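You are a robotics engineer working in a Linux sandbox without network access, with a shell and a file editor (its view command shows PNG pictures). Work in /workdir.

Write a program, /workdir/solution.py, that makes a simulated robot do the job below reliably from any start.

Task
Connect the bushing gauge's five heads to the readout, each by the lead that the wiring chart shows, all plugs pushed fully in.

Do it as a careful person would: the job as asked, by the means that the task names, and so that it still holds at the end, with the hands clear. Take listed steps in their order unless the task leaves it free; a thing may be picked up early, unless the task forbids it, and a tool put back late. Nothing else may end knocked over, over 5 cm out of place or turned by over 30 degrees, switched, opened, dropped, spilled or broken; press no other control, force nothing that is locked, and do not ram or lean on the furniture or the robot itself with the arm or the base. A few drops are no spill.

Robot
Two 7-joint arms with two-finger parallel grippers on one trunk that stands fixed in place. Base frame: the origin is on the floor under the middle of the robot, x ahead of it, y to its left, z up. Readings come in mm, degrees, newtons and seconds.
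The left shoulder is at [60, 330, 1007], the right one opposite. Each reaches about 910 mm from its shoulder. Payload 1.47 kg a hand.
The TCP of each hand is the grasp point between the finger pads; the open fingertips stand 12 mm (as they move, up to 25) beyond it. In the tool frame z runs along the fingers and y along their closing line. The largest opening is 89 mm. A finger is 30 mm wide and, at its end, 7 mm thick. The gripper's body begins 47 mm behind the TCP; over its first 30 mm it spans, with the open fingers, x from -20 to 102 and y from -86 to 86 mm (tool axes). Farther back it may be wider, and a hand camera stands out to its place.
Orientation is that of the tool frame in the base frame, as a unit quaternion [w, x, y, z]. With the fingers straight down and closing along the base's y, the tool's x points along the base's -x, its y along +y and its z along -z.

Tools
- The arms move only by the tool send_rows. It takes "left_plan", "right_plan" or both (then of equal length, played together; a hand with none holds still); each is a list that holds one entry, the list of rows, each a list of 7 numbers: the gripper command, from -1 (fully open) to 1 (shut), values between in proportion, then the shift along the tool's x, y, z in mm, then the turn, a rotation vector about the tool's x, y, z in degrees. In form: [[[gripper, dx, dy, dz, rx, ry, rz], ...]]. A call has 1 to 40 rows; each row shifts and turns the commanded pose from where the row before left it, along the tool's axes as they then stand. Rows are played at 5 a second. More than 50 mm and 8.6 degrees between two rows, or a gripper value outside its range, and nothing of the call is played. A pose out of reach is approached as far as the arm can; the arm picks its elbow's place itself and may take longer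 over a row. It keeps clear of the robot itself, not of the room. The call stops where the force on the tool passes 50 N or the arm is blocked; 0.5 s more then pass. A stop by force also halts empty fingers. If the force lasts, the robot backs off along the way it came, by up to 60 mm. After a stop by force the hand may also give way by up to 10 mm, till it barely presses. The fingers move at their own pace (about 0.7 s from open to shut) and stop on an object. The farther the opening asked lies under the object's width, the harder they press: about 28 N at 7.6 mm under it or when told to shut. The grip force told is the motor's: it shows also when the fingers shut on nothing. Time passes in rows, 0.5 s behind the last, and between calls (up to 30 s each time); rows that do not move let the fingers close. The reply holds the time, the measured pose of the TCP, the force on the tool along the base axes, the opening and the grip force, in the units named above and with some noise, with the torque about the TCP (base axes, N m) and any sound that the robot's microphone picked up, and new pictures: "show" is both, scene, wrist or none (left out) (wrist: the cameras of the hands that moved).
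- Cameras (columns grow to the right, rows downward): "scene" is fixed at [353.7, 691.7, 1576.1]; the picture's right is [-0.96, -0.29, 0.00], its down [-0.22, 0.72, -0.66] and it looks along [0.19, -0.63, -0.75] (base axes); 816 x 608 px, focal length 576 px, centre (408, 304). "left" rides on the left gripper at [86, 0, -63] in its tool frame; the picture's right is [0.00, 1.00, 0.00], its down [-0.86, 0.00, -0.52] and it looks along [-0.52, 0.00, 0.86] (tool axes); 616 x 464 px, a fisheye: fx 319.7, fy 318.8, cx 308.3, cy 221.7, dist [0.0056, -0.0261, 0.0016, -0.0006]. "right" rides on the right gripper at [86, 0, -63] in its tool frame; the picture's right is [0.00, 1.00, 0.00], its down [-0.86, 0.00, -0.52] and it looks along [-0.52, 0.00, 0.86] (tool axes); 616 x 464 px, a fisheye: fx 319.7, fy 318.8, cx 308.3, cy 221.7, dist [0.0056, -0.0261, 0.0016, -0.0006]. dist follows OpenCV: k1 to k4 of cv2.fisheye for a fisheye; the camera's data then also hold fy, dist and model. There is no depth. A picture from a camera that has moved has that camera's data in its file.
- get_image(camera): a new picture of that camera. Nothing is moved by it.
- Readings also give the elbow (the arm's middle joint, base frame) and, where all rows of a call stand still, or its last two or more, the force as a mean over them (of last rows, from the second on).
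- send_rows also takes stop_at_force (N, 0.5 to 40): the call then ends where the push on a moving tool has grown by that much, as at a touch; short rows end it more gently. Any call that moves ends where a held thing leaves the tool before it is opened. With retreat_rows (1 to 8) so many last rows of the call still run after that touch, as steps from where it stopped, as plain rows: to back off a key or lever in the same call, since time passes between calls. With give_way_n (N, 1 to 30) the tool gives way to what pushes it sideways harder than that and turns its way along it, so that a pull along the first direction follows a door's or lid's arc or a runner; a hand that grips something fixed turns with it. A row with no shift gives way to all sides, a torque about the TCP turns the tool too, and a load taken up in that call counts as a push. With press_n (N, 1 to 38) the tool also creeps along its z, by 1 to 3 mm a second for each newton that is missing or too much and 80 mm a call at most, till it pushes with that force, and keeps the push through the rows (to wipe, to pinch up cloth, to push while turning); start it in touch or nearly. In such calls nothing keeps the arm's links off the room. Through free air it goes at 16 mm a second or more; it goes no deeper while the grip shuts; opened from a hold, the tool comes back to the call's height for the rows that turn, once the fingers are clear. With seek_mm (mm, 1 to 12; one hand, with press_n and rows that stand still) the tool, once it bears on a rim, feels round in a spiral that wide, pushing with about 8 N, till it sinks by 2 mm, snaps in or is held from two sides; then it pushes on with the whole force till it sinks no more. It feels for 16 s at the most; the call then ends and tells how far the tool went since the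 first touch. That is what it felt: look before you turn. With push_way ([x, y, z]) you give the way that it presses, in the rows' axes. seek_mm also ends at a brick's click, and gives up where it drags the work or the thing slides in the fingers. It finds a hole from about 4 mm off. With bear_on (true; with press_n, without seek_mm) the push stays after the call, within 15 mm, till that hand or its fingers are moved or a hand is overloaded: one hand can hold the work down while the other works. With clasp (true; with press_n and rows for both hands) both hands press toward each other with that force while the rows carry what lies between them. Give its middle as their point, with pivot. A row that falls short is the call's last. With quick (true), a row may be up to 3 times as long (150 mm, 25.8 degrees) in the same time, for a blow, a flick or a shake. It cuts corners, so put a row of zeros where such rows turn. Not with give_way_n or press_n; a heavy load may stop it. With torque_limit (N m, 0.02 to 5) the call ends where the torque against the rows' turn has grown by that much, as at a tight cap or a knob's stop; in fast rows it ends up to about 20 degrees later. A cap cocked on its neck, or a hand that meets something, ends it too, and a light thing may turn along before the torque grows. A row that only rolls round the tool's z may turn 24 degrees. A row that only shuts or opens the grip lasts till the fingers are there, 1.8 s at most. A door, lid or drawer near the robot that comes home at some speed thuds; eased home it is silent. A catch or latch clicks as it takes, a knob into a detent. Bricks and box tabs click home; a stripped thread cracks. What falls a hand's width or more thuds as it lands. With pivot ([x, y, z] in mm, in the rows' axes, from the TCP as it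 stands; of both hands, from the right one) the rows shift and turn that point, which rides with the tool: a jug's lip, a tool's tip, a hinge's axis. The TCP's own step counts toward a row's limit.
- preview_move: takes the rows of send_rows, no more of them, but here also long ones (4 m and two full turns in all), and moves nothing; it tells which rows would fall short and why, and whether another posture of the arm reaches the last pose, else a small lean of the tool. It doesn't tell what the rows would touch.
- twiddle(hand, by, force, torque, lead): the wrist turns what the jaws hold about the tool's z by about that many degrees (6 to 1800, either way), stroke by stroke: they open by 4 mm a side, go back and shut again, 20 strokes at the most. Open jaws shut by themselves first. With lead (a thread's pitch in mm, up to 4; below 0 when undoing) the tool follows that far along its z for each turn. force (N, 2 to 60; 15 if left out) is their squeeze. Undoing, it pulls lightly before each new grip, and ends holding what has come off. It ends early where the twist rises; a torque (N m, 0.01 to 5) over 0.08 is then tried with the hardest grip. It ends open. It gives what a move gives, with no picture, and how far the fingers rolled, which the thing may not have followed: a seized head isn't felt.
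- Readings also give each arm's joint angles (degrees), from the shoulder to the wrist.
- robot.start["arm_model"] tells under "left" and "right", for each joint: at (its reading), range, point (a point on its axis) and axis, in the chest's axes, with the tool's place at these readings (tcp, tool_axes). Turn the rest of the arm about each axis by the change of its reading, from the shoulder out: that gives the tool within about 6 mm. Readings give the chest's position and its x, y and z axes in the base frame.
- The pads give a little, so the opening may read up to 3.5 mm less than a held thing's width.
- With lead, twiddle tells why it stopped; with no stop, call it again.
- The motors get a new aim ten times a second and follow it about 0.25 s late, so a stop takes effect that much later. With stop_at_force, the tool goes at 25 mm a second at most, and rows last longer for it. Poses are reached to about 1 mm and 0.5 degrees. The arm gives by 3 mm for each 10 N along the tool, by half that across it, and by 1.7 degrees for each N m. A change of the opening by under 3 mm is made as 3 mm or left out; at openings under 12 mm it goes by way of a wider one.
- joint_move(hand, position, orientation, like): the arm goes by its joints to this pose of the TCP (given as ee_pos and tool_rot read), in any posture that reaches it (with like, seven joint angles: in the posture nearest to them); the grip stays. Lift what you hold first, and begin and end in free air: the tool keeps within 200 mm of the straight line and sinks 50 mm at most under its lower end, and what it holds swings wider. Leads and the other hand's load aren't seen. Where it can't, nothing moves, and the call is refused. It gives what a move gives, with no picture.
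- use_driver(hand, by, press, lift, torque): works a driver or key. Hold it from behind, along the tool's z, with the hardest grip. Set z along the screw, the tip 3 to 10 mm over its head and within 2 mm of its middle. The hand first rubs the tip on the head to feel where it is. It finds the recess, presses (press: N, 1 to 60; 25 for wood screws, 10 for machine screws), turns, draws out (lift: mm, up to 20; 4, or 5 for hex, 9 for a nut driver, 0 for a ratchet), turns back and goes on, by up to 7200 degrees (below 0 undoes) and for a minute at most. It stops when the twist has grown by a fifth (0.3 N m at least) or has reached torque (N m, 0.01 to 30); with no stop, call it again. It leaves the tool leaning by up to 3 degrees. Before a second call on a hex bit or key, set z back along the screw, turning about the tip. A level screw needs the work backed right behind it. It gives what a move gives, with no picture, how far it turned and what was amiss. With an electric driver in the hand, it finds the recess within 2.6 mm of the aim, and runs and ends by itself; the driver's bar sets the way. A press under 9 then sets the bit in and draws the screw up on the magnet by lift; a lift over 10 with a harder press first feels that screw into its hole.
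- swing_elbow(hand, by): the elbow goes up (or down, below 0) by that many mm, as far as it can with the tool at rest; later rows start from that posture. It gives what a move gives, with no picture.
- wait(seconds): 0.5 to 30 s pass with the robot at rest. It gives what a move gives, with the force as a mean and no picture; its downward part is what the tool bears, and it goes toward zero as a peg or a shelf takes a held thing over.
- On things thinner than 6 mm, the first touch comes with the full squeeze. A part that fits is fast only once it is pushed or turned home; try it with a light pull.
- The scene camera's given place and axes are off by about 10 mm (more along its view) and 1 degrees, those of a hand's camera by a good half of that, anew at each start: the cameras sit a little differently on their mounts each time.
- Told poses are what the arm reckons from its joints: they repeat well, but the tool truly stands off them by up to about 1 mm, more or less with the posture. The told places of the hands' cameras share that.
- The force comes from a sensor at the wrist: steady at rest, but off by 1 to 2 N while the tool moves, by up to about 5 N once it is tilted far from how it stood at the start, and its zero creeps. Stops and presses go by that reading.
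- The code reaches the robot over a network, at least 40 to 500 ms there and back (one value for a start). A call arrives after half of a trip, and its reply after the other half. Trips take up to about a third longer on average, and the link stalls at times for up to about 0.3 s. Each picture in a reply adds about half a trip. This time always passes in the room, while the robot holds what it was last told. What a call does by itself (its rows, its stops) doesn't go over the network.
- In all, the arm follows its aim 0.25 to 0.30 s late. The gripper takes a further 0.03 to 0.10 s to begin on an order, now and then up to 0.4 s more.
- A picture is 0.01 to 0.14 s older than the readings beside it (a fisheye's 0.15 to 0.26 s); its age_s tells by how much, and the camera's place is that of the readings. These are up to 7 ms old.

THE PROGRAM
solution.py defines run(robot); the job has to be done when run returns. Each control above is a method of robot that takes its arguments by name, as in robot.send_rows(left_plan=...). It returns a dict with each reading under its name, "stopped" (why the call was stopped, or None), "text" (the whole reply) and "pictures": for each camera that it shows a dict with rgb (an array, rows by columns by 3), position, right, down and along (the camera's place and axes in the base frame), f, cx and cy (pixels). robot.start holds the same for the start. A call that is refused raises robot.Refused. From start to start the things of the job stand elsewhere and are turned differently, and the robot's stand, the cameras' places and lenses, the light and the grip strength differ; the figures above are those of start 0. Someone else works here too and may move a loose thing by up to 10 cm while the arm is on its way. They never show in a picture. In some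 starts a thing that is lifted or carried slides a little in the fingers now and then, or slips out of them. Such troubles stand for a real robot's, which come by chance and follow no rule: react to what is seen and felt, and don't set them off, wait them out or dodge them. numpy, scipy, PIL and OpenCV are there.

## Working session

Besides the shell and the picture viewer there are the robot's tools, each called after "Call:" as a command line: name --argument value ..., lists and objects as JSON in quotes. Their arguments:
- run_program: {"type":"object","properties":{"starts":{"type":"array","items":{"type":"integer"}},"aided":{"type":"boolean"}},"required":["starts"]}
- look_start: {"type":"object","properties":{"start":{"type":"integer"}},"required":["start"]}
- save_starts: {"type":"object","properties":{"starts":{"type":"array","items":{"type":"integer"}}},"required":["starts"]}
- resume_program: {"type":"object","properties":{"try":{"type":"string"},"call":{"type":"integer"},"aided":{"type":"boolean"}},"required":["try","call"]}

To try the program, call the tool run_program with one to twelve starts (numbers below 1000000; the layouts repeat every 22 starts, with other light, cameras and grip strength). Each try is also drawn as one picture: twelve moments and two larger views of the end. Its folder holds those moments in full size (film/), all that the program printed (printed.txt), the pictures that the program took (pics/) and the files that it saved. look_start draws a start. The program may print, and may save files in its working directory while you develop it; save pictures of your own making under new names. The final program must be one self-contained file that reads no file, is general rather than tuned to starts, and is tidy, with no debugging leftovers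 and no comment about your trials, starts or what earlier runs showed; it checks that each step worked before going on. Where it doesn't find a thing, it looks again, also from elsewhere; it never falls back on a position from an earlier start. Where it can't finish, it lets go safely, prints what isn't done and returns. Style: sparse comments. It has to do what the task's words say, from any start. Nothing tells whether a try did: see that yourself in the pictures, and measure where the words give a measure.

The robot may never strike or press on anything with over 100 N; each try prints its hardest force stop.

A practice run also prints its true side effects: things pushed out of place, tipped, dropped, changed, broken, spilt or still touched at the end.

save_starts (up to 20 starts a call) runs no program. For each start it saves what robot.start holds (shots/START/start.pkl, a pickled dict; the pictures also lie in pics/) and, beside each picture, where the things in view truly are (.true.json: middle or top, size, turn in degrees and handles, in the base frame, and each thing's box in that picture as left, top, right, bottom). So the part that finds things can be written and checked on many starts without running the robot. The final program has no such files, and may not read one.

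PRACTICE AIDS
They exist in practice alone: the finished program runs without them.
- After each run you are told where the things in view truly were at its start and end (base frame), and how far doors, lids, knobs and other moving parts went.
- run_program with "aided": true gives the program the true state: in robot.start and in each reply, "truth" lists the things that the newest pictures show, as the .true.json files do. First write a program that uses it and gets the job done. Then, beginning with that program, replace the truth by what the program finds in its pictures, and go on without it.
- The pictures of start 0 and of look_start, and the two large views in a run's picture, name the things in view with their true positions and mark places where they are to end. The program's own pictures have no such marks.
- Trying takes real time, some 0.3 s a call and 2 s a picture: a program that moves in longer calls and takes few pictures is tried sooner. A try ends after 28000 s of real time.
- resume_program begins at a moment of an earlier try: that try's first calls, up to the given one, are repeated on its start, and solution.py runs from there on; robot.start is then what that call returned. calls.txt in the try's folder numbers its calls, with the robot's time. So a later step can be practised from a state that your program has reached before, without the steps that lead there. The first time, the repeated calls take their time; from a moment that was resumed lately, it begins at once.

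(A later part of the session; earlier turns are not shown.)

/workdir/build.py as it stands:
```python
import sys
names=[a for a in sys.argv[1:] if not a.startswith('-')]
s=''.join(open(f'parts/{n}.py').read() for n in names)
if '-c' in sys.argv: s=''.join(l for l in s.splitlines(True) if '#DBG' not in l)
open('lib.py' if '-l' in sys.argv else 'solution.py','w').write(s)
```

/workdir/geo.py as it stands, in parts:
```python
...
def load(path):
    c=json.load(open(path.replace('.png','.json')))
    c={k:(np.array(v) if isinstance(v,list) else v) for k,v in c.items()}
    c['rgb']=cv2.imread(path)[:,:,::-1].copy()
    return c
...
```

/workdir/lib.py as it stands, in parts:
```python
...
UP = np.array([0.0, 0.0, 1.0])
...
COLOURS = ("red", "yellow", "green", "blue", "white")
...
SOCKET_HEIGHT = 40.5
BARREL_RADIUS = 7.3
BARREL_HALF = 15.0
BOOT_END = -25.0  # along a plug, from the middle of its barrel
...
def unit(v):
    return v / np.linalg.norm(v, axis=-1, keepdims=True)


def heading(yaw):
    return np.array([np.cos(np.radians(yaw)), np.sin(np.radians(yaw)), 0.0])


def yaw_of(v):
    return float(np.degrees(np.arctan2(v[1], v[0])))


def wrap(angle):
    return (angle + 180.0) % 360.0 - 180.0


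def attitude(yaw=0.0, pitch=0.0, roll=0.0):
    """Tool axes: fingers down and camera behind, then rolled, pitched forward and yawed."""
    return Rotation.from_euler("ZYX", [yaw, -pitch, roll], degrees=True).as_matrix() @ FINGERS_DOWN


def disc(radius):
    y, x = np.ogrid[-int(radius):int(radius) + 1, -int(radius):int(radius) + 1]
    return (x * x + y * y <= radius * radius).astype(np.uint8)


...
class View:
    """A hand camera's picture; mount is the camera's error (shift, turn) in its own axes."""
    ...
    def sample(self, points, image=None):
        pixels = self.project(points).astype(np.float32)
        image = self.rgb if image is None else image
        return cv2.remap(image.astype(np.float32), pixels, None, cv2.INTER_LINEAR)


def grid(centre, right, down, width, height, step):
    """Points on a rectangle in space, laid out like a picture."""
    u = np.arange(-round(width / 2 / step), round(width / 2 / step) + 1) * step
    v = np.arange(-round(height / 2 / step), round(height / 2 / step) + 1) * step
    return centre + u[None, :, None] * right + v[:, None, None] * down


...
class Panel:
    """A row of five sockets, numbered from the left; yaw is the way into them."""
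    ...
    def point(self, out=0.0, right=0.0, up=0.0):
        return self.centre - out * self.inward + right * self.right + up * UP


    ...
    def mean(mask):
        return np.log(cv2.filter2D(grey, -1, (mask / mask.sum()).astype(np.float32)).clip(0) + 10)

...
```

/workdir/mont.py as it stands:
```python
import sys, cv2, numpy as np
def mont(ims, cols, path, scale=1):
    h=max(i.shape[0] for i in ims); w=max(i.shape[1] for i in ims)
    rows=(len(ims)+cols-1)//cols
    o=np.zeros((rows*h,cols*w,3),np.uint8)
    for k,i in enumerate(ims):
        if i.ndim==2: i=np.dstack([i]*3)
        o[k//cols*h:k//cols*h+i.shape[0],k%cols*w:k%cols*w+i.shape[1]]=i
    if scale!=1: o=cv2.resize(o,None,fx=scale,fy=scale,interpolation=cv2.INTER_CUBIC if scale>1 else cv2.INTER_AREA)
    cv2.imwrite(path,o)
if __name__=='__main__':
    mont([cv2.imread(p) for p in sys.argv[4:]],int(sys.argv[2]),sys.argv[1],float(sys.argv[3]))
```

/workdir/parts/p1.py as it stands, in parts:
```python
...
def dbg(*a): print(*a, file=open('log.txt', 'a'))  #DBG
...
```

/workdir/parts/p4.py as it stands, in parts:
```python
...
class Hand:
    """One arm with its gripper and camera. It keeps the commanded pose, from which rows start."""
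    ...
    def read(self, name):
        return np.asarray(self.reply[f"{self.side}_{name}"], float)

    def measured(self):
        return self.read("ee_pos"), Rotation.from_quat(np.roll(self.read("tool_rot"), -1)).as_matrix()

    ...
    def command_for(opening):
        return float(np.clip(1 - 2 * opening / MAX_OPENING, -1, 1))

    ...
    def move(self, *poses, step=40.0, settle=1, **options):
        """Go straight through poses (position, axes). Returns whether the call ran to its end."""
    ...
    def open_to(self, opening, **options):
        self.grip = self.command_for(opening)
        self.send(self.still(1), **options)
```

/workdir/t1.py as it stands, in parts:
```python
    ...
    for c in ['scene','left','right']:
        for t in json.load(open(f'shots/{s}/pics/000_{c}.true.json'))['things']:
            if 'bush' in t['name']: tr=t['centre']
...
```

Call:
resume_program --try "runs/009_start4" --call 5

```text
start 4: the program ran to its end; ended at 14 s after 2 calls; force stops 0; side effects: none; picture: runs/010_start4/film.png
truly, at the start (base frame, mm): yellow lead middle [549.0, -2.0, 743.0]; yellow plug middle [563.0, 292.0, 746.0], turned 175.0 degrees; yellow plug middle [534.0, -297.0, 746.0], turned 1.0 degrees; red lead middle [383.0, 105.0, 743.0]; red plug middle [388.0, 400.0, 746.0], turned 66.0 degrees; red plug middle [378.0, -190.0, 746.0], turned 1.0 degrees; blue lead middle [534.0, 140.0, 743.0]; blue plug middle [544.0, 434.0, 746.0], turned -1.0 degrees; blue plug middle [524.0, -155.0, 746.0], turned 178.0 degrees; white lead middle [473.0, 129.0, 743.0]; white plug middle [477.0, 423.0, 746.0], turned 179.0 degrees; white plug middle [470.0, -166.0, 746.0], turned 0.0 degrees; green lead middle [435.0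, 28.0, 743.0]; green plug middle [441.0, 323.0, 746.0], turned 178.0 degrees; green plug middle [431.0, -266.0, 746.0], turned 0.0 degrees; master bushing middle [678.0, 260.0, 831.0], turned -90.0 degrees
truly, at the end (base frame, mm): yellow lead middle [549.0, -2.0, 743.0]; yellow plug middle [563.0, 292.0, 746.0], turned 175.0 degrees; yellow plug middle [534.0, -297.0, 746.0], turned 1.0 degrees; red lead middle [383.0, 105.0, 743.0]; red plug middle [388.0, 400.0, 746.0], turned 66.0 degrees; red plug middle [378.0, -190.0, 746.0], turned 1.0 degrees; blue lead middle [534.0, 140.0, 743.0]; blue plug middle [544.0, 434.0, 746.0], turned -1.0 degrees; blue plug middle [524.0, -155.0, 746.0], turned 178.0 degrees; white lead middle [473.0, 129.0, 743.0]; white plug middle [477.0, 423.0, 746.0], turned 179.0 degrees; white plug middle [470.0, -166.0, 746.0], turned 0.0 degrees; green lead middle [435.0, 28.0, 743.0]; green plug middle [441.0, 323.0, 746.0], turned 178.0 degrees; green plug middle [431.0, -266.0, 746.0], turned 0.0 degrees; master bushing middle [678.0, 260.0, 831.0], turned -90.0 degrees
[-103.3  -27.3  105.3  118.3   31.2   58.   165.9] [ 142.9  199.  1261. ]
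left hand would fall short: row 5, 6 (row 5: joint 7 at its end (1 is at the shoulder); short by 10.0 mm and 7.0 degrees; another posture of the arm reaches the last pose)
t: 13.8
left_ee_pos: [534.3, 217.5, 868.7]
left_tool_rot: [0.118, -0.236, 0.964, 0.045]
left_force: [0.2, 1.0, -0.4]
left_torque: [-0.14, 0.02, -0.03]
left_opening: 88.8
left_finger_force: 0.1
left_joint angles: [-88.5, -97.1, 74.3, 124.0, 86.5, 92.4, 175.5]
left_elbow: [103.0, 36.0, 985.1]
left hand out of reach, approached as far as the arm can: row 5 (row 5: joint 7 at its end (1 is at the shoulder); short by 10.0 mm and 7.0 degrees)
right_ee_pos: [349.7, -379.8, 1080.4]
right_tool_rot: [0.0, 0.0, 1.0, 0.0]
right_force: [-0.2, -0.1, -0.1]
right_torque: [0.03, -0.03, -0.01]
right_opening: 88.8
right_finger_force: 0.0
right_joint angles: [35.7, -43.8, -29.4, 129.1, -19.9, 90.7, -166.7]
right_elbow: [-63.0, -450.0, 1250.1]
left joints allow a turn about the tool's z of: [350.0, 0.0]
chest position: [0.1, 0.1, 1006.9]
chest axes: [[1.0, -0.0001, 0.0], [0.0001, 1.0, 0.0], [0.0, 0.0, 1.0]]
```

```bash
cd /workdir; python3 build.py -l p1 p4; cat > kin.py <<'E'
import pickle
from lib import *
AM=pickle.load(open('shots/0/start.pkl','rb'))['arm_model']
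def fk(side,q):
    m=AM[side];R=np.eye(3);t=np.zeros(3);pts=[]
    for a,p,w,x in zip(m['at'],m['point'],m['axis'],q):
        p=np.array(p);pts.append(R@p+t)
        r=Rotation.from_rotvec(unit(np.array(w))*(x-a),degrees=True).as_matrix()
        t=t+R@(p-r@p);R=R@r
    return R@m['tcp']+t+[0,0,1007],R@np.array(m['tool_axes']).T,np.array(pts)+[0,0,1007]
def ik(side,p,A,j1,q0=(30,30,100,-20,60,-130)):
    def f(x):
        P,R,_=fk(side,[j1,*x]);return np.r_[P-p,200*Rotation.from_matrix(R.T@A).as_rotvec()]
    r=least_squares(f,q0);return np.r_[j1,r.x].round(0),round(r.cost,2),fk(side,[j1,*r.x])[2][3].round()
if __name__=='__main__':
  for p,y in [((660,400,800),0),((560,400,800),0),((660,200,800),0),((660,20,800),0),((650,520,765),90),((380,300,765),90),((480,100,765),90),((520,330,980),30)]:
    print(p,y)
    for j1 in (20,0,-20,-40,-60): print('   ',ik('left',np.array(p),attitude(y),j1))
  print(ik('right',np.array([520,-330,980]),attitude(-30),-40))
E
python3 kin.py
```

```text
(660, 400, 800) 0
    (array([  20.,   42.,  -33.,   93.,   27.,   54., -203.]), np.float64(0.0), array([ 285.,  279., 1195.]))
    (array([   0.,   37.,   -8.,   94.,    6.,   50., -191.]), np.float64(0.0), array([ 278.,  337., 1210.]))
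    (array([ -20.,   38.,   16.,   94.,  -13.,   50., -179.]), np.float64(0.0), array([ 272.,  391., 1207.]))
    (array([ -40.,   46.,   43.,   92.,  -36.,   57., -166.]), np.float64(0.0), array([ 265.,  455., 1183.]))
    (array([ -60.,   84.,   90.,   91.,  -84.,   88., -149.]), np.float64(29.17), array([ 251.,  556., 1038.]))
(560, 400, 800) 0
    (array([  20.,   23.,  -29.,  120.,   17.,   41., -200.]), np.float64(0.0), array([ 218.,  300., 1258.]))
    (array([   0.,   21.,   -8.,  120.,    5.,   39., -191.]), np.float64(0.0), array([ 213.,  337., 1262.]))
    (array([ -20.,   21.,   12.,  120.,   -7.,   40., -183.]), np.float64(0.0), array([ 208.,  372., 1262.]))
    (array([ -40.,   24.,   33.,  120.,  -20.,   41., -174.]), np.float64(0.0), array([ 202.,  412., 1255.]))
    (array([ -60.,   35.,   56.,  118.,  -39.,   48., -161.]), np.float64(0.0), array([ 193.,  474., 1231.]))
(660, 200, 800) 0
    (array([  20.,   39.,  -10.,   91.,    8.,   51., -172.]), np.float64(0.0), array([ 274.,  261., 1202.]))
    (array([   0.,   40.,   15.,   90.,  -12.,   52., -160.]), np.float64(0.0), array([ 286.,  316., 1200.]))
    (array([ -20.,   48.,   43.,   89.,  -36.,   58., -147.]), np.float64(0.0), array([ 300.,  380., 1176.]))
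    (array([ -40.,   84.,   90.,   89.,  -84.,   88., -131.]), np.float64(47.56), array([ 317.,  477., 1037.]))
    (array([ -60.,   88.,   90.,  112.,  -91.,   73., -128.]), np.float64(2903.64), array([ 252.,  557., 1019.]))
(660, 20, 800) 0
    (array([  20.,   52.,   12.,   67.,  -11.,   61., -148.]), np.float64(0.0), array([ 304.,  230., 1145.]))
    (array([   0.,   63.,   50.,   65.,  -47.,   71., -132.]), np.float64(0.0), array([ 337.,  290., 1108.]))
    (array([ -20.,   86.,   90.,   80.,  -87.,   84., -120.]), np.float64(476.08), array([ 353.,  381., 1027.]))
    (array([ -40.,   90.,   90.,  104.,  -94.,   71., -116.]), np.float64(4631.22), array([ 318.,  478., 1006.]))
    (array([ -60.,  114.,   91.,  123., -116.,   71., -119.]), np.float64(14306.67), array([239., 536., 888.]))
(650, 520, 765) 90
    (array([  20.,   59.,  -53.,   86.,   51.,   62., -135.]), np.float64(0.0), array([ 325.,  278., 1132.]))
    (array([   0.,   46.,  -23.,   89.,   21.,   50., -120.]), np.float64(0.0), array([ 304.,  350., 1177.]))
    (array([ -20.,   43.,    3.,   89.,   -2.,   48., -106.]), np.float64(0.0), array([ 285.,  409., 1185.]))
    (array([-40.,  47.,  29.,  88., -27.,  51., -92.]), np.float64(0.0), array([ 265.,  469., 1172.]))
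    (array([-60.,  65.,  62.,  85., -61.,  67., -77.]), np.float64(0.0), array([ 238.,  546., 1108.]))
(380, 300, 765) 90
    (array([ 20.,  -1., -15., 159.,  -1.,  22., -84.]), np.float64(0.0), array([ 106.,  327., 1301.]))
    (array([  0.,  -1.,   5., 159.,   0.,  22., -85.]), np.float64(0.0), array([ 106.,  325., 1301.]))
    (array([-20.,  -1.,  26., 159.,   2.,  22., -86.]), np.float64(0.0), array([ 106.,  322., 1301.]))
    (array([-40.,  -2.,  46., 159.,   3.,  22., -87.]), np.float64(0.0), array([ 105.,  319., 1301.]))
    (array([-60.,  -3.,  67., 159.,   7.,  22., -90.]), np.float64(0.0), array([ 105.,  311., 1301.]))
(480, 100, 765) 90
    (array([ 20.,  22.,   9., 127.,  -6.,  32., -57.]), np.float64(0.0), array([ 204.,  269., 1260.]))
    (array([  0.,  24.,  28., 126., -20.,  34., -47.]), np.float64(0.0), array([ 223.,  305., 1255.]))
    (array([-20.,  32.,  49., 124., -39.,  40., -34.]), np.float64(0.0), array([ 249.,  356., 1236.]))
    (array([-40.,  63.,  77., 121., -72.,  66., -16.]), np.float64(0.0), array([ 298.,  463., 1128.]))
    (array([ -60.,  102.,   90.,  134., -101.,   87.,  -17.]), np.float64(1486.96), array([249., 552., 946.]))
(520, 330, 980) 30
    (array([  20.,   -2.,  -20.,  117.,   -1.,   65., -149.]), np.float64(0.0), array([ 101.,  334., 1302.]))
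    (array([   0.,   -2.,    0.,  117.,   -0.,   65., -150.]), np.float64(0.0), array([ 101.,  330., 1302.]))
    (array([ -20.,   -2.,   20.,  117.,    1.,   65., -151.]), np.float64(0.0), array([ 101.,  326., 1302.]))
    (array([ -40.,   -3.,   39.,  117.,    2.,   65., -152.]), np.float64(0.0), array([ 101.,  321., 1302.]))
    (array([ -60.,   -4.,   59.,  117.,    4.,   65., -153.]), np.float64(0.0), array([ 101.,  312., 1301.]))
(array([ -40.,   -3.,   39.,  117.,    2.,   65., -152.]), np.float64(0.0), array([ 101., -321., 1302.]))
```

```bash
cd /workdir; cat > parts/x1.py <<'E'

def run(robot):
    L=Hand(robot,'left');R=Hand(robot,'right')
    for h in (R,L):
        q=Rotation.from_matrix(attitude(30*h.outward)).as_quat()
        h.reply=robot.joint_move(hand=h.side,position=[520,330*h.outward,980],orientation=np.roll(q,1).tolist(),like=[-25,-2,25,117,1,65,-151])
        h.position,h.axes=h.measured()
        print(h.reply['t'],h.position,h.read('joint angles'),h.read('elbow'),h.reply['stopped'])
    def g(h,p,*a,**k):
        ok=h.move((np.array(p,float),attitude(*a)),**k);print(p,a,ok,h.measured()[0],h.read('joint angles'),h.read('elbow'),h.read('opening'))
    L.grip=L.command_for(20)
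    g(L,[550,456,800],90);g(L,[560,400,830],0);g(L,[608,400,800],0);g(L,[560,400,830],0);g(L,[608,220,800],0);g(L,[430,500,800],90);g(L,[608,400,800],0)
    for w in (20,0):
      L.open_to(w)
      for roll in (0,10,20,30):
        z=748+25*np.cos(np.radians(roll))+17*np.sin(np.radians(roll))
        g(L,[560,300,z],90,0,-roll)
        L.move((np.array([640,300,z]),attitude(90,0,-roll)),step=5,stop_at_force=3)
        P,A=L.measured();print('  w',w,'roll',roll,'tip',(P+25*A[:,2]).round(1),A[:,2].round(2),L.read('torque'))
        g(L,[560,300,z],90,0,-roll)
    g(L,[520,330,980],30)
    g(R,[590,-134,800],-90);g(R,[608,80,800],0);g(R,[420,-80,800],-90);g(R,[608,-100,800],0);g(R,[460,-490,800],-90);g(R,[608,-300,800],0)
E
python3 build.py p1 p4 x1
```

```text
(no output)
```

Call:
run_program --starts '[11]'

```text
start 11: the program ran to its end; ended at 86 s after 42 calls; force stops 1, the hardest at 58 N; side effects: none; picture: runs/011_start11/film.png
truly, at the start (base frame, mm): yellow lead middle [526.0, 65.0, 743.0]; yellow plug middle [551.0, 359.0, 746.0], turned 173.0 degrees; yellow plug middle [501.0, -229.0, 746.0], turned 0.0 degrees; red lead middle [428.0, 214.0, 743.0]; red plug middle [436.0, 509.0, 746.0], turned 65.0 degrees; red plug middle [420.0, -80.0, 746.0], turned 0.0 degrees; blue lead middle [599.0, 161.0, 743.0]; blue plug middle [604.0, 456.0, 746.0], turned 0.0 degrees; blue plug middle [593.0, -134.0, 746.0], turned 178.0 degrees; white lead middle [481.0, 64.0, 743.0]; white plug middle [507.0, 357.0, 746.0], turned 175.0 degrees; white plug middle [457.0, -230.0, 746.0], turned -4.0 degrees; green lead middle [507.0, 161.0, 743.0]; green plug middle [538.0, 454.0, 746.0], turned 174.0 degrees; green plug middle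 [477.0, -133.0, 746.0], turned -5.0 degrees; master bushing middle [728.0, 310.0, 831.0], turned -90.0 degrees
truly, at the end (base frame, mm): yellow lead middle [526.0, 65.0, 743.0]; yellow plug middle [550.0, 359.0, 747.0], turned 166.0 degrees; yellow plug middle [501.0, -229.0, 747.0], turned 14.0 degrees; red lead middle [428.0, 214.0, 743.0]; red plug middle [436.0, 509.0, 746.0], turned 65.0 degrees; red plug middle [420.0, -80.0, 746.0], turned 0.0 degrees; blue lead middle [599.0, 161.0, 743.0]; blue plug middle [604.0, 456.0, 746.0], turned 0.0 degrees; blue plug middle [593.0, -134.0, 746.0], turned 178.0 degrees; white lead middle [481.0, 64.0, 743.0]; white plug middle [507.0, 357.0, 746.0], turned 175.0 degrees; white plug middle [457.0, -230.0, 746.0], turned -4.0 degrees; green lead middle [507.0, 161.0, 743.0]; green plug middle [538.0, 454.0, 746.0], turned 174.0 degrees; green plug middle [477.0, -133.0, 746.0], turned -5.0 degrees; master bushing middle [728.0, 310.0, 831.0], turned -90.0 degrees
0, 300, np.float64(778.150635094611)] (90, 0, -30) True [560.3 301.  778.2] [ 20.5  21.4 -22.8 143.6 -29.3 -15.9 -58.3] [ 209.1  295.9 1261.8] 20.3
[560, 300, np.float64(773.0)] (90, 0, 0) True [560.  300.4 773. ] [-20.2  25.3  23.8 121.5 -16.8  35.8 -74.9] [ 226.   368.  1250.7] 0.0
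  w 0 roll 0 tip [589.3 300.4 748.3] [ 0.01 -0.   -1.  ] [0.01 0.   0.  ]
[560, 300, np.float64(773.0)] (90, 0, 0) True [559.5 300.5 773.3] [-19.6  25.4  23.4 121.1 -17.1  36.6 -74.5] [ 226.   366.9 1251.1] 0.0
[560, 300, np.float64(775.5722128456431)] (90, 0, -10) True [560.5 299.8 775.7] [-18.8  21.2  20.9 130.1 -21.7  21.4 -70.1] [ 209.9  360.9 1262. ] 0.0
  w 0 roll 10 tip [622.4 299.9 752.1] [ 0.17  0.01 -0.98] [-0.03 -0.12 -0.01]
[560, 300, np.float64(775.5722128456431)] (90, 0, -10) True [559.8 300.1 774.5] [-19.4  21.3  21.3 130.3 -21.1  20.9 -70.9] [ 210.   363.1 1262. ] 0.0
[560, 300, np.float64(777.306657956184)] (90, 0, -20) True [559.9 299.9 777.1] [-11.7  19.   10.6 137.3 -32.5   4.6 -60.1] [ 202.9  350.1 1266.8] 0.0
  w 0 roll 20 tip [630.8 300.2 752.3] [ 0.34 -0.   -0.94] [0.02 0.04 0.02]
[560, 300, np.float64(777.306657956184)] (90, 0, -20) True [559.6 300.5 777.9] [-10.8  18.8   9.9 137.3 -33.4   5.  -59.1] [ 202.   347.8 1268. ] 0.0
[560, 300, np.float64(778.150635094611)] (90, 0, -30) True [560.1 300.  779.1] [ 25.8  22.7 -30.5 141.6 -43.4 -16.5 -44.7] [ 210.9  287.  1260.1] 0.0
  w 0 roll 30 tip [633.2 300.5 757. ] [ 0.5   0.   -0.87] [0.03 0.08 0.01]
[560, 300, np.float64(778.150635094611)] (90, 0, -30) True [559.8 299.1 778.5] [ 26.9  22.9 -31.5 141.6 -43.8 -16.5 -43.5] [ 211.  284. 1259.] 0.0
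[520, 330, 980] (30,) True [520.1 329.8 979.6] [ -73.8   -6.9   71.3  117.1    7.3   65.4 -155.5] [ 102.9  298.1 1300. ] 0.0
[590, -134, 800] (-90,) True [ 592.7 -141.8  801.2] [  0.9  31.4  20.9 105.4 -15.8  45.4 -58.4] [ 254. -308. 1232.] 89.3
[608, 80, 800] (0,) False [ 599.6 -147.5  799.1] [ -0.6  32.   21.8 105.4 -17.8  44.2 -64.8] [ 257.1 -312.  1230.2] 87.3
[420, -80, 800] (-90,) False [419.1 -85.2 800.7] [  4.5  11.9  29.5 134.8 -10.   36.3 -49.9] [ 163.2 -296.  1284.1] 88.7
[608, -100, 800] (0,) True [ 608.1 -100.1  800.9] [  -6.1   41.    35.4   95.3  -28.5   53.1 -139.5] [ 287.1 -324.  1200. ] 88.7
[460, -490, 800] (-90,) True [ 458.8 -490.3  799.9] [ -39.6    9.6   17.4  137.1   -4.8   33.6 -108.4] [ 145.1 -380.2 1288. ] 88.7
[608, -300, 800] (0,) True [ 608.3 -300.1  799.8] [ -26.7   32.1   32.9  108.5  -23.4   46.2 -161.2] [ 245.1 -390.9 1232.1] 88.7
```

```bash
cd /workdir; grep -v "^\[560, 300" runs/011_start11/printed.txt | head -18 | cut -c1-170
```

```text
1.9 [ 520.3 -329.8  980. ] [ -25.4   -2.3   25.1  117.2    1.    65.1 -151. ] [ 101.9 -324.9 1301.9] None
4.4 [520.2 330.3 980.4] [ -22.8   -2.5   22.4  117.5    1.2   64.8 -151. ] [ 100.  325. 1302.] None
[550, 456, 800] (90,) True [548.8 455.8 799.4] [ -24.5   21.    10.4  120.    -6.1   39.6 -100. ] [ 204.   384.6 1261.9] 20.3
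[560, 400, 830] (0,) True [559.  399.9 829.7] [ -42.7   21.1   36.6  118.8  -17.9   45.5 -175.2] [ 188.   405.1 1265.1] 20.3
[608, 400, 800] (0,) True [607.2 399.9 799.2] [ -36.5   32.6   32.5  107.5  -23.7   46.8 -171.3] [ 234.   422.9 1230. ] 20.3
[560, 400, 830] (0,) True [559.5 400.1 829.1] [ -42.9   21.2   36.7  118.8  -18.    45.4 -175. ] [ 188.  406. 1265.] 20.3
[608, 220, 800] (0,) True [607.3 219.8 798.7] [ -19.5   34.7   35.   105.5  -26.2   48.2 -151.2] [ 260.9  369.1 1223. ] 20.3
[430, 500, 800] (90,) True [428.8 499.5 799.9] [ -43.     5.8   18.1  141.9   -3.4   32.6 -112.3] [ 129.   372.  1294.2] 20.3
[608, 400, 800] (0,) True [607.5 400.1 799.3] [ -34.8   32.2   30.6  107.4  -22.2   46.7 -172.2] [ 235.1  418.9 1231.3] 20.3
  w 20 roll 0 tip [583.9 300.8 749. ] [ 0.  0. -1.] [-0.04 -0.11  0.02]
  w 20 roll 10 tip [610.1 299.8 750.1] [ 0.17 -0.   -0.99] [-0.01  0.01  0.  ]
  w 20 roll 20 tip [620.1 299.7 753.2] [ 0.33  0.01 -0.94] [-0.04  0.03  0.  ]
  w 20 roll 30 tip [623.2 299.4 756.3] [ 0.5  -0.   -0.87] [0.04 0.05 0.02]
  w 0 roll 0 tip [589.3 300.4 748.3] [ 0.01 -0.   -1.  ] [0.01 0.   0.  ]
  w 0 roll 10 tip [622.4 299.9 752.1] [ 0.17  0.01 -0.98] [-0.03 -0.12 -0.01]
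  w 0 roll 20 tip [630.8 300.2 752.3] [ 0.34 -0.   -0.94] [0.02 0.04 0.02]
  w 0 roll 30 tip [633.2 300.5 757. ] [ 0.5   0.   -0.87] [0.03 0.08 0.01]
[520, 330, 980] (30,) True [520.1 329.8 979.6] [ -73.8   -6.9   71.3  117.1    7.3   65.4 -155.5] [ 102.9  298.1 1300. ] 0.0
```

```bash
cd /workdir; cat > parts/p2.py <<'E'

# ---------------------------------------------------------------- leads

HUES = {"red": (335, 25), "yellow": (30, 72), "green": (85, 168), "blue": (190, 250)}


def ramp(x, low, high):
    return np.clip((x - low) / (high - low), 0, 1)


def colour_shares(rgb, ground):
    """For each lead colour, how much each pixel shows it, given the bench's colour there."""
    balanced = (rgb / ground).astype(np.float32)
    hue, _, value = cv2.split(cv2.cvtColor(balanced, cv2.COLOR_RGB2HSV))
    least = balanced.min(-1)
    vivid = ramp((value - least) / (value + 0.35), 0.18, 0.42)
    shares = {name: vivid * ((hue - low) % 360 <= (high - low) % 360) for name, (low, high) in HUES.items()}
    shares["white"] = ramp(least, 1.35, 2.0) * (1 - vivid)
    return shares


class Plug:
    """A plug: the middle of its barrel and the way that its pin points."""

    def __init__(self, colour, centre, yaw, pitch=0.0):
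        self.colour, self.centre, self.yaw, self.pitch = colour, np.asarray(centre, float), yaw, pitch
        self.axis = heading(yaw) * np.cos(np.radians(pitch)) + UP * np.sin(np.radians(pitch))
        self.misfit = 0.0

    def outline(self, eye, rays, radius, start, end):
        """How far inside a cylinder on the plug's axis each ray passes."""
        offset = eye - self.centre
        along, offset_along = rays @ self.axis, offset @ self.axis
        across, offset_across = rays - along[..., None] * self.axis, offset - offset_along * self.axis
        slant = np.sqrt(1 - along ** 2)
        nearest = -(across @ offset_across) / slant ** 2
        miss = np.linalg.norm(offset_across + nearest[..., None] * across, axis=-1)
        station = offset_along + nearest * along
        chord = np.sqrt(np.maximum(radius ** 2 - miss ** 2, 0)) * np.abs(along)
        return np.minimum(radius - miss, chord + slant * np.minimum(station - start, end - station))

    def painted(self, eye, rays, blur):
        """How much of the lead's colour each ray would meet."""
        barrel, boot, cord = (ramp(self.outline(eye, rays, *part), -blur, blur) for part in (
            (BARREL_RADIUS, -BARREL_HALF, BARREL_HALF), (4.0, BOOT_END, -BARREL_HALF), (2.3, -60, BOOT_END)))
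        if (eye - self.centre) @ self.axis < -BARREL_HALF:
            return np.maximum(cord, barrel * (1 - boot))
        return np.maximum(barrel, cord * (1 - boot))


class Plan:
    """A picture laid out on the bench top, with the colours of the leads picked out."""

    def __init__(self, view, bench, centre, yaw, width, depth, step):
        self.view, self.bench, self.step = view, bench, step
        centre = np.array([centre[0], centre[1], bench.height + BARREL_RADIUS])
        self.points = grid(centre, heading(yaw - 90), -heading(yaw), width, depth, step)
        self.rays = unit(self.points - view.position)
        self.rgb = view.sample(self.points)
        self.seen = (self.rgb.max(2) > 0) & ~bench.hidden(view.position, self.points)
        ground = np.median(self.rgb[self.seen & (self.rgb.max(2) > 30)], axis=0) + 1
        grey = np.where(self.seen, (self.rgb / ground).min(2), 1).astype(np.float32)
        coarse = ndimage.percentile_filter(grey[::int(4 / step), ::int(4 / step)], 45, 13)
        light = cv2.resize(cv2.blur(coarse, (5, 5)), grey.shape[::-1]).clip(0.6, 1.6)
        self.shares = {name: share * self.seen
                       for name, share in colour_shares(self.rgb, ground * light[..., None]).items()}

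    def others(self, colour):
        return np.max([share for name, share in self.shares.items() if name != colour], axis=0)

    def fit_plug(self, plug):
        """The plug moved and turned on the bench to where it matches the picture best."""
        own, covered = self.shares[plug.colour], self.others(plug.colour)
        for blur in (2.0, 0.8):
            offset = self.points - plug.centre
            near = (np.abs(offset @ plug.axis + 4) < 31) & (np.abs(offset @ heading(plug.yaw + 90)) < 14) & self.seen
            if near.sum() * self.step ** 2 < 800:
                return None
            rays, shown, weight = self.rays[near], own[near], 1 - 0.8 * covered[near]

            def placed(x):
                return Plug(plug.colour, [x[0], x[1], plug.centre[2]], x[2])

            def residuals(x):
                return weight * (placed(x).painted(self.view.position, rays, blur) - shown)

            fit = least_squares(residuals, [*plug.centre[:2], plug.yaw], diff_step=None, x_scale=[1, 1, 3],
                                max_nfev=15, xtol=1e-5)
            plug = placed(fit.x)
        painted = plug.painted(self.view.position, rays, blur)
        plug.misfit = float((fit.fun ** 2).sum() / (weight ** 2 * painted).sum().clip(1))
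        return plug if (painted * shown).sum() * self.step ** 2 > 200 else None

    def plugs(self, colour):
        """The plugs of this colour that lie on the bench, best match first."""
        own = self.shares[colour].astype(np.float32)
        filled = cv2.morphologyEx(own, cv2.MORPH_CLOSE, disc(4 / self.step))
        thick = cv2.morphologyEx((filled > 0.5).astype(np.uint8), cv2.MORPH_OPEN, disc(4.5 / self.step))
        labels, count = ndimage.label(thick)
        found = []
        for k in range(1, count + 1):
            blob = self.points[labels == k]
            if not 120 < len(blob) * self.step ** 2 < 1500:
                continue
            yaw = yaw_of(np.linalg.eigh(np.cov(blob[:, :2].T))[1][:, 1])
            fits = [self.fit_plug(Plug(colour, blob.mean(0), yaw + turn)) for turn in (0, 180)]
            found += sorted((plug for plug in fits if plug), key=lambda plug: plug.misfit)[:1]
            dbg('     ', colour, [(p.centre[:2].round(1).tolist(), round(wrap(p.yaw), 1), round(p.misfit, 2)) for p in fits if p])  #DBG
        return sorted((plug for plug in found if plug.misfit < 0.4), key=lambda plug: plug.misfit)


class Bench:
    """The bench top and the boxes on it."""

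    BOX_HALF_WIDTH, BOX_DEPTH, BOX_HEIGHT = 122.0, 165.0, 72.0

    def __init__(self, panels):
        self.panels = panels
        self.height = np.mean([panel.centre[2] for panel in panels]) - SOCKET_HEIGHT

    def box_distance(self, points):
        """Level distance from the nearest box."""
        distances = []
        for panel in self.panels:
            offset = points - panel.point(-self.BOX_DEPTH / 2)
            distances.append(np.hypot((np.abs(offset @ panel.inward) - self.BOX_DEPTH / 2).clip(0),
                                      (np.abs(offset @ panel.right) - self.BOX_HALF_WIDTH).clip(0)))
        return np.min(distances, axis=0)

    def hidden(self, eye, points):
        """Where a box stands between the eye and points on the bench."""
        climb = (eye - points) / (eye[2] - points[..., 2:])
        return np.any([self.box_distance(points + climb * rise) < 1 for rise in (0, 20, 45, 70, 110)], axis=0)

E
python3 build.py -l p1 p2 p4; cat > t2.py <<'E'
from geo import load
import lib,glob,json,time,re
from lib import *
from mont import mont
lib.dbg=print
ims=[]
for s in (0,1,2,10):
    d=f'runs/009_start{s}/'
    fits=[np.array(re.sub(r'\s+',' ',m).split(),float) for m in re.findall(r'fit \[(.*?)\]',open(d+'printed.txt').read(),re.S)]
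    bench=Bench([Panel(f[6:9],f[9]) for f in fits])
    T=[t for c in ('scene','left','right') for t in json.load(open(f'shots/{s}/pics/000_{c}.true.json'))['things'] if 'plug' in t['name']]
    for side,f,k in (('left',fits[0],-1),('right',fits[1],-3)):
        v=View(load(sorted(glob.glob(d+f'pics/*_{side}.png'))[k]),f[:6])
        t=time.time();lib.dbg=print if s==10 else (lambda *a:0)
        P=Plan(v,bench,v.position+[80,0,0],0,640,380,1.0)
        for c in COLOURS:
            for p in P.plugs(c):
                e=min((p.centre-t['centre'] for t in T if c in t['name']),key=np.linalg.norm)
                print(s,side,c,p.centre.round(),e.round(1),round(wrap(p.yaw)),round(p.misfit,2))
        print(time.time()-t)
        if s in(1,10):
            o=sum(P.shares[c][...,None]*np.array(k) for c,k in zip(COLOURS,[(0,0,255),(0,255,255),(0,255,0),(255,0,0),(255,255,255)]))
            ims+=[P.rgb[...,::-1].astype('uint8'),(o+40*~P.seen[...,None]).clip(0,255).astype('uint8')]
mont(ims,2,'v/a.png')
E
python3 t2.py
```

```text
0 left red [586. 458. 747.] [0.4 0.1 1. ] 81 0.09
0 left yellow [667. 235. 747.] [-0.1 -0.8  1. ] 90 0.31
0 left green [576. 336. 747.] [-0.2 -0.3  1. ] 89 0.04
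0 left blue [625. 267. 747.] [ 0.2 -0.6  1. ] 86 0.06
0 left white [647. 385. 747.] [-0.2 -0.6  1. ] 92 0.12
0.9574880599975586
0 right red [ 488. -125.  747.] [-0.4 -2.2  1. ] -100 0.05
0 right yellow [ 668. -356.  747.] [-1.5 -3.1  0.9] -90 0.2
0 right green [ 553. -254.  747.] [-0.6 -1.5  1. ] -93 0.03
0 right blue [ 589. -322.  747.] [-1.2 -2.4  1. ] -94 0.06
0 right white [ 658. -206.  747.] [-0.3 -2.2  1. ] -87 0.06
1.1069934368133545
1 left red [466. 451. 748.] [-2.2 -0.9  1.6] 83 0.05
1 left yellow [604. 314. 748.] [-1.5  0.1  1.6] 82 0.08
1 left green [470. 352. 748.] [-2.  -1.8  1.6] 88 0.04
1 left blue [557. 437. 748.] [-2.2 -1.   1.6] 89 0.04
1 left white [522. 309. 748.] [-1.4 -0.1  1.6] 100 0.11
0.5103371143341064
1 right red [ 433. -138.  748.] [-0.9 -2.3  1.6] -94 0.05
1 right yellow [ 520. -271.  748.] [-1.1 -3.2  1.6] -98 0.1
1 right green [ 480. -233.  748.] [-1.7 -2.1  1.6] -95 0.04
1 right blue [ 565. -151.  748.] [-0.8 -2.4  1.6] -93 0.05
1 right white [ 433. -264.  748.] [-1.7 -1.9  1.6] -100 0.06
0.5982964038848877
2 left red [433. 174. 748.] [ 0.8 -0.9  2.1] 98 0.04
2 left yellow [615. 229. 748.] [-0.3 -0.6  2.1] 91 0.08
2 left yellow [ 376. -112.  748.] [-242.3  247.7    2.1] -5 0.35
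2 left green [492. 227. 748.] [ 0.2 -0.3  2.1] 86 0.07
2 left blue [588. 223. 748.] [-0.2  0.1  2.1] 78 0.03
2 left white [573. 316. 748.] [-0.1  0.4  2.1] 83 0.14
0.6648294925689697
2 right red [ 533. -404.  748.] [1.8 0.3 2.1] -79 0.05
2 right yellow [ 619. -360.  748.] [1.  0.2 2.1] -89 0.1
2 right green [ 428. -357.  748.] [2.3 0.7 2.1] -96 0.03
2 right blue [ 569. -365.  748.] [1.4 0.1 2.1] -90 0.04
2 right white [ 544. -269.  748.] [ 1.5 -0.5  2.1] -82 0.1
0.5610065460205078
      red [([427.2, 241.8], np.float64(91.7), 0.08), ([427.2, 242.0], np.float64(-87.2), 0.13)]
10 left red [427. 242. 747.] [ 1.2 -0.2  1.1] 92 0.08
      yellow [([485.2, 95.7], np.float64(87.9), 0.13), ([485.1, 95.9], np.float64(-92.8), 0.21)]
      yellow [([481.6, -128.7], np.float64(89.9), 0.43)]
      yellow []
10 left yellow [485.  96. 747.] [ 1.2 -0.3  1.1] 88 0.13
      green [([474.9, 251.4], np.float64(101.2), 0.05), ([474.7, 252.1], np.float64(-79.2), 0.12)]
10 left green [475. 251. 747.] [ 0.9 -0.6  1.1] 101 0.05
      blue [([603.6, 152.2], np.float64(84.6), 0.08), ([603.7, 152.4], np.float64(-93.2), 0.17)]
      blue [([566.4, -85.8], np.float64(91.7), 0.46), ([566.3, -93.0], np.float64(-102.2), 0.48)]
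10 left blue [604. 152. 747.] [0.6 0.2 1.1] 85 0.08
      white [([563.7, 286.6], np.float64(86.2), 0.09), ([564.0, 288.9], np.float64(-95.9), 0.16)]
10 left white [564. 287. 747.] [0.7 0.6 1.1] 86 0.09
0.6924905776977539
      red [([442.7, -347.5], np.float64(90.8), 0.27), ([442.6, -347.6], np.float64(-88.5), 0.26)]
10 right red [ 443. -348.  747.] [0.6 0.4 1.1] -88 0.26
      yellow [([461.2, -487.8], np.float64(86.4), 0.51), ([460.8, -493.1], np.float64(-91.5), 0.38)]
      yellow [([464.2, -403.2], np.float64(89.4), 0.62), ([464.3, -416.6], np.float64(-95.0), 0.63)]
10 right yellow [ 461. -493.  747.] [-0.2 -0.1  1.1] -92 0.38
      green [([607.4, -317.3], np.float64(109.5), 0.1), ([607.3, -317.0], np.float64(-71.4), 0.04)]
10 right green [ 607. -317.  747.] [-0.7  0.   1.1] -71 0.04
      blue [([552.6, -435.4], np.float64(93.0), 0.12), ([552.5, -434.5], np.float64(-87.5), 0.1)]
10 right blue [ 553. -434.  747.] [-0.5  0.5  1.1] -88 0.1
      white [([511.5, -297.1], np.float64(85.7), 0.13), ([511.5, -297.0], np.float64(-94.3), 0.04)]
10 right white [ 511. -297.  747.] [-0.5 -0.   1.1] -94 0.04
0.654587984085083
```

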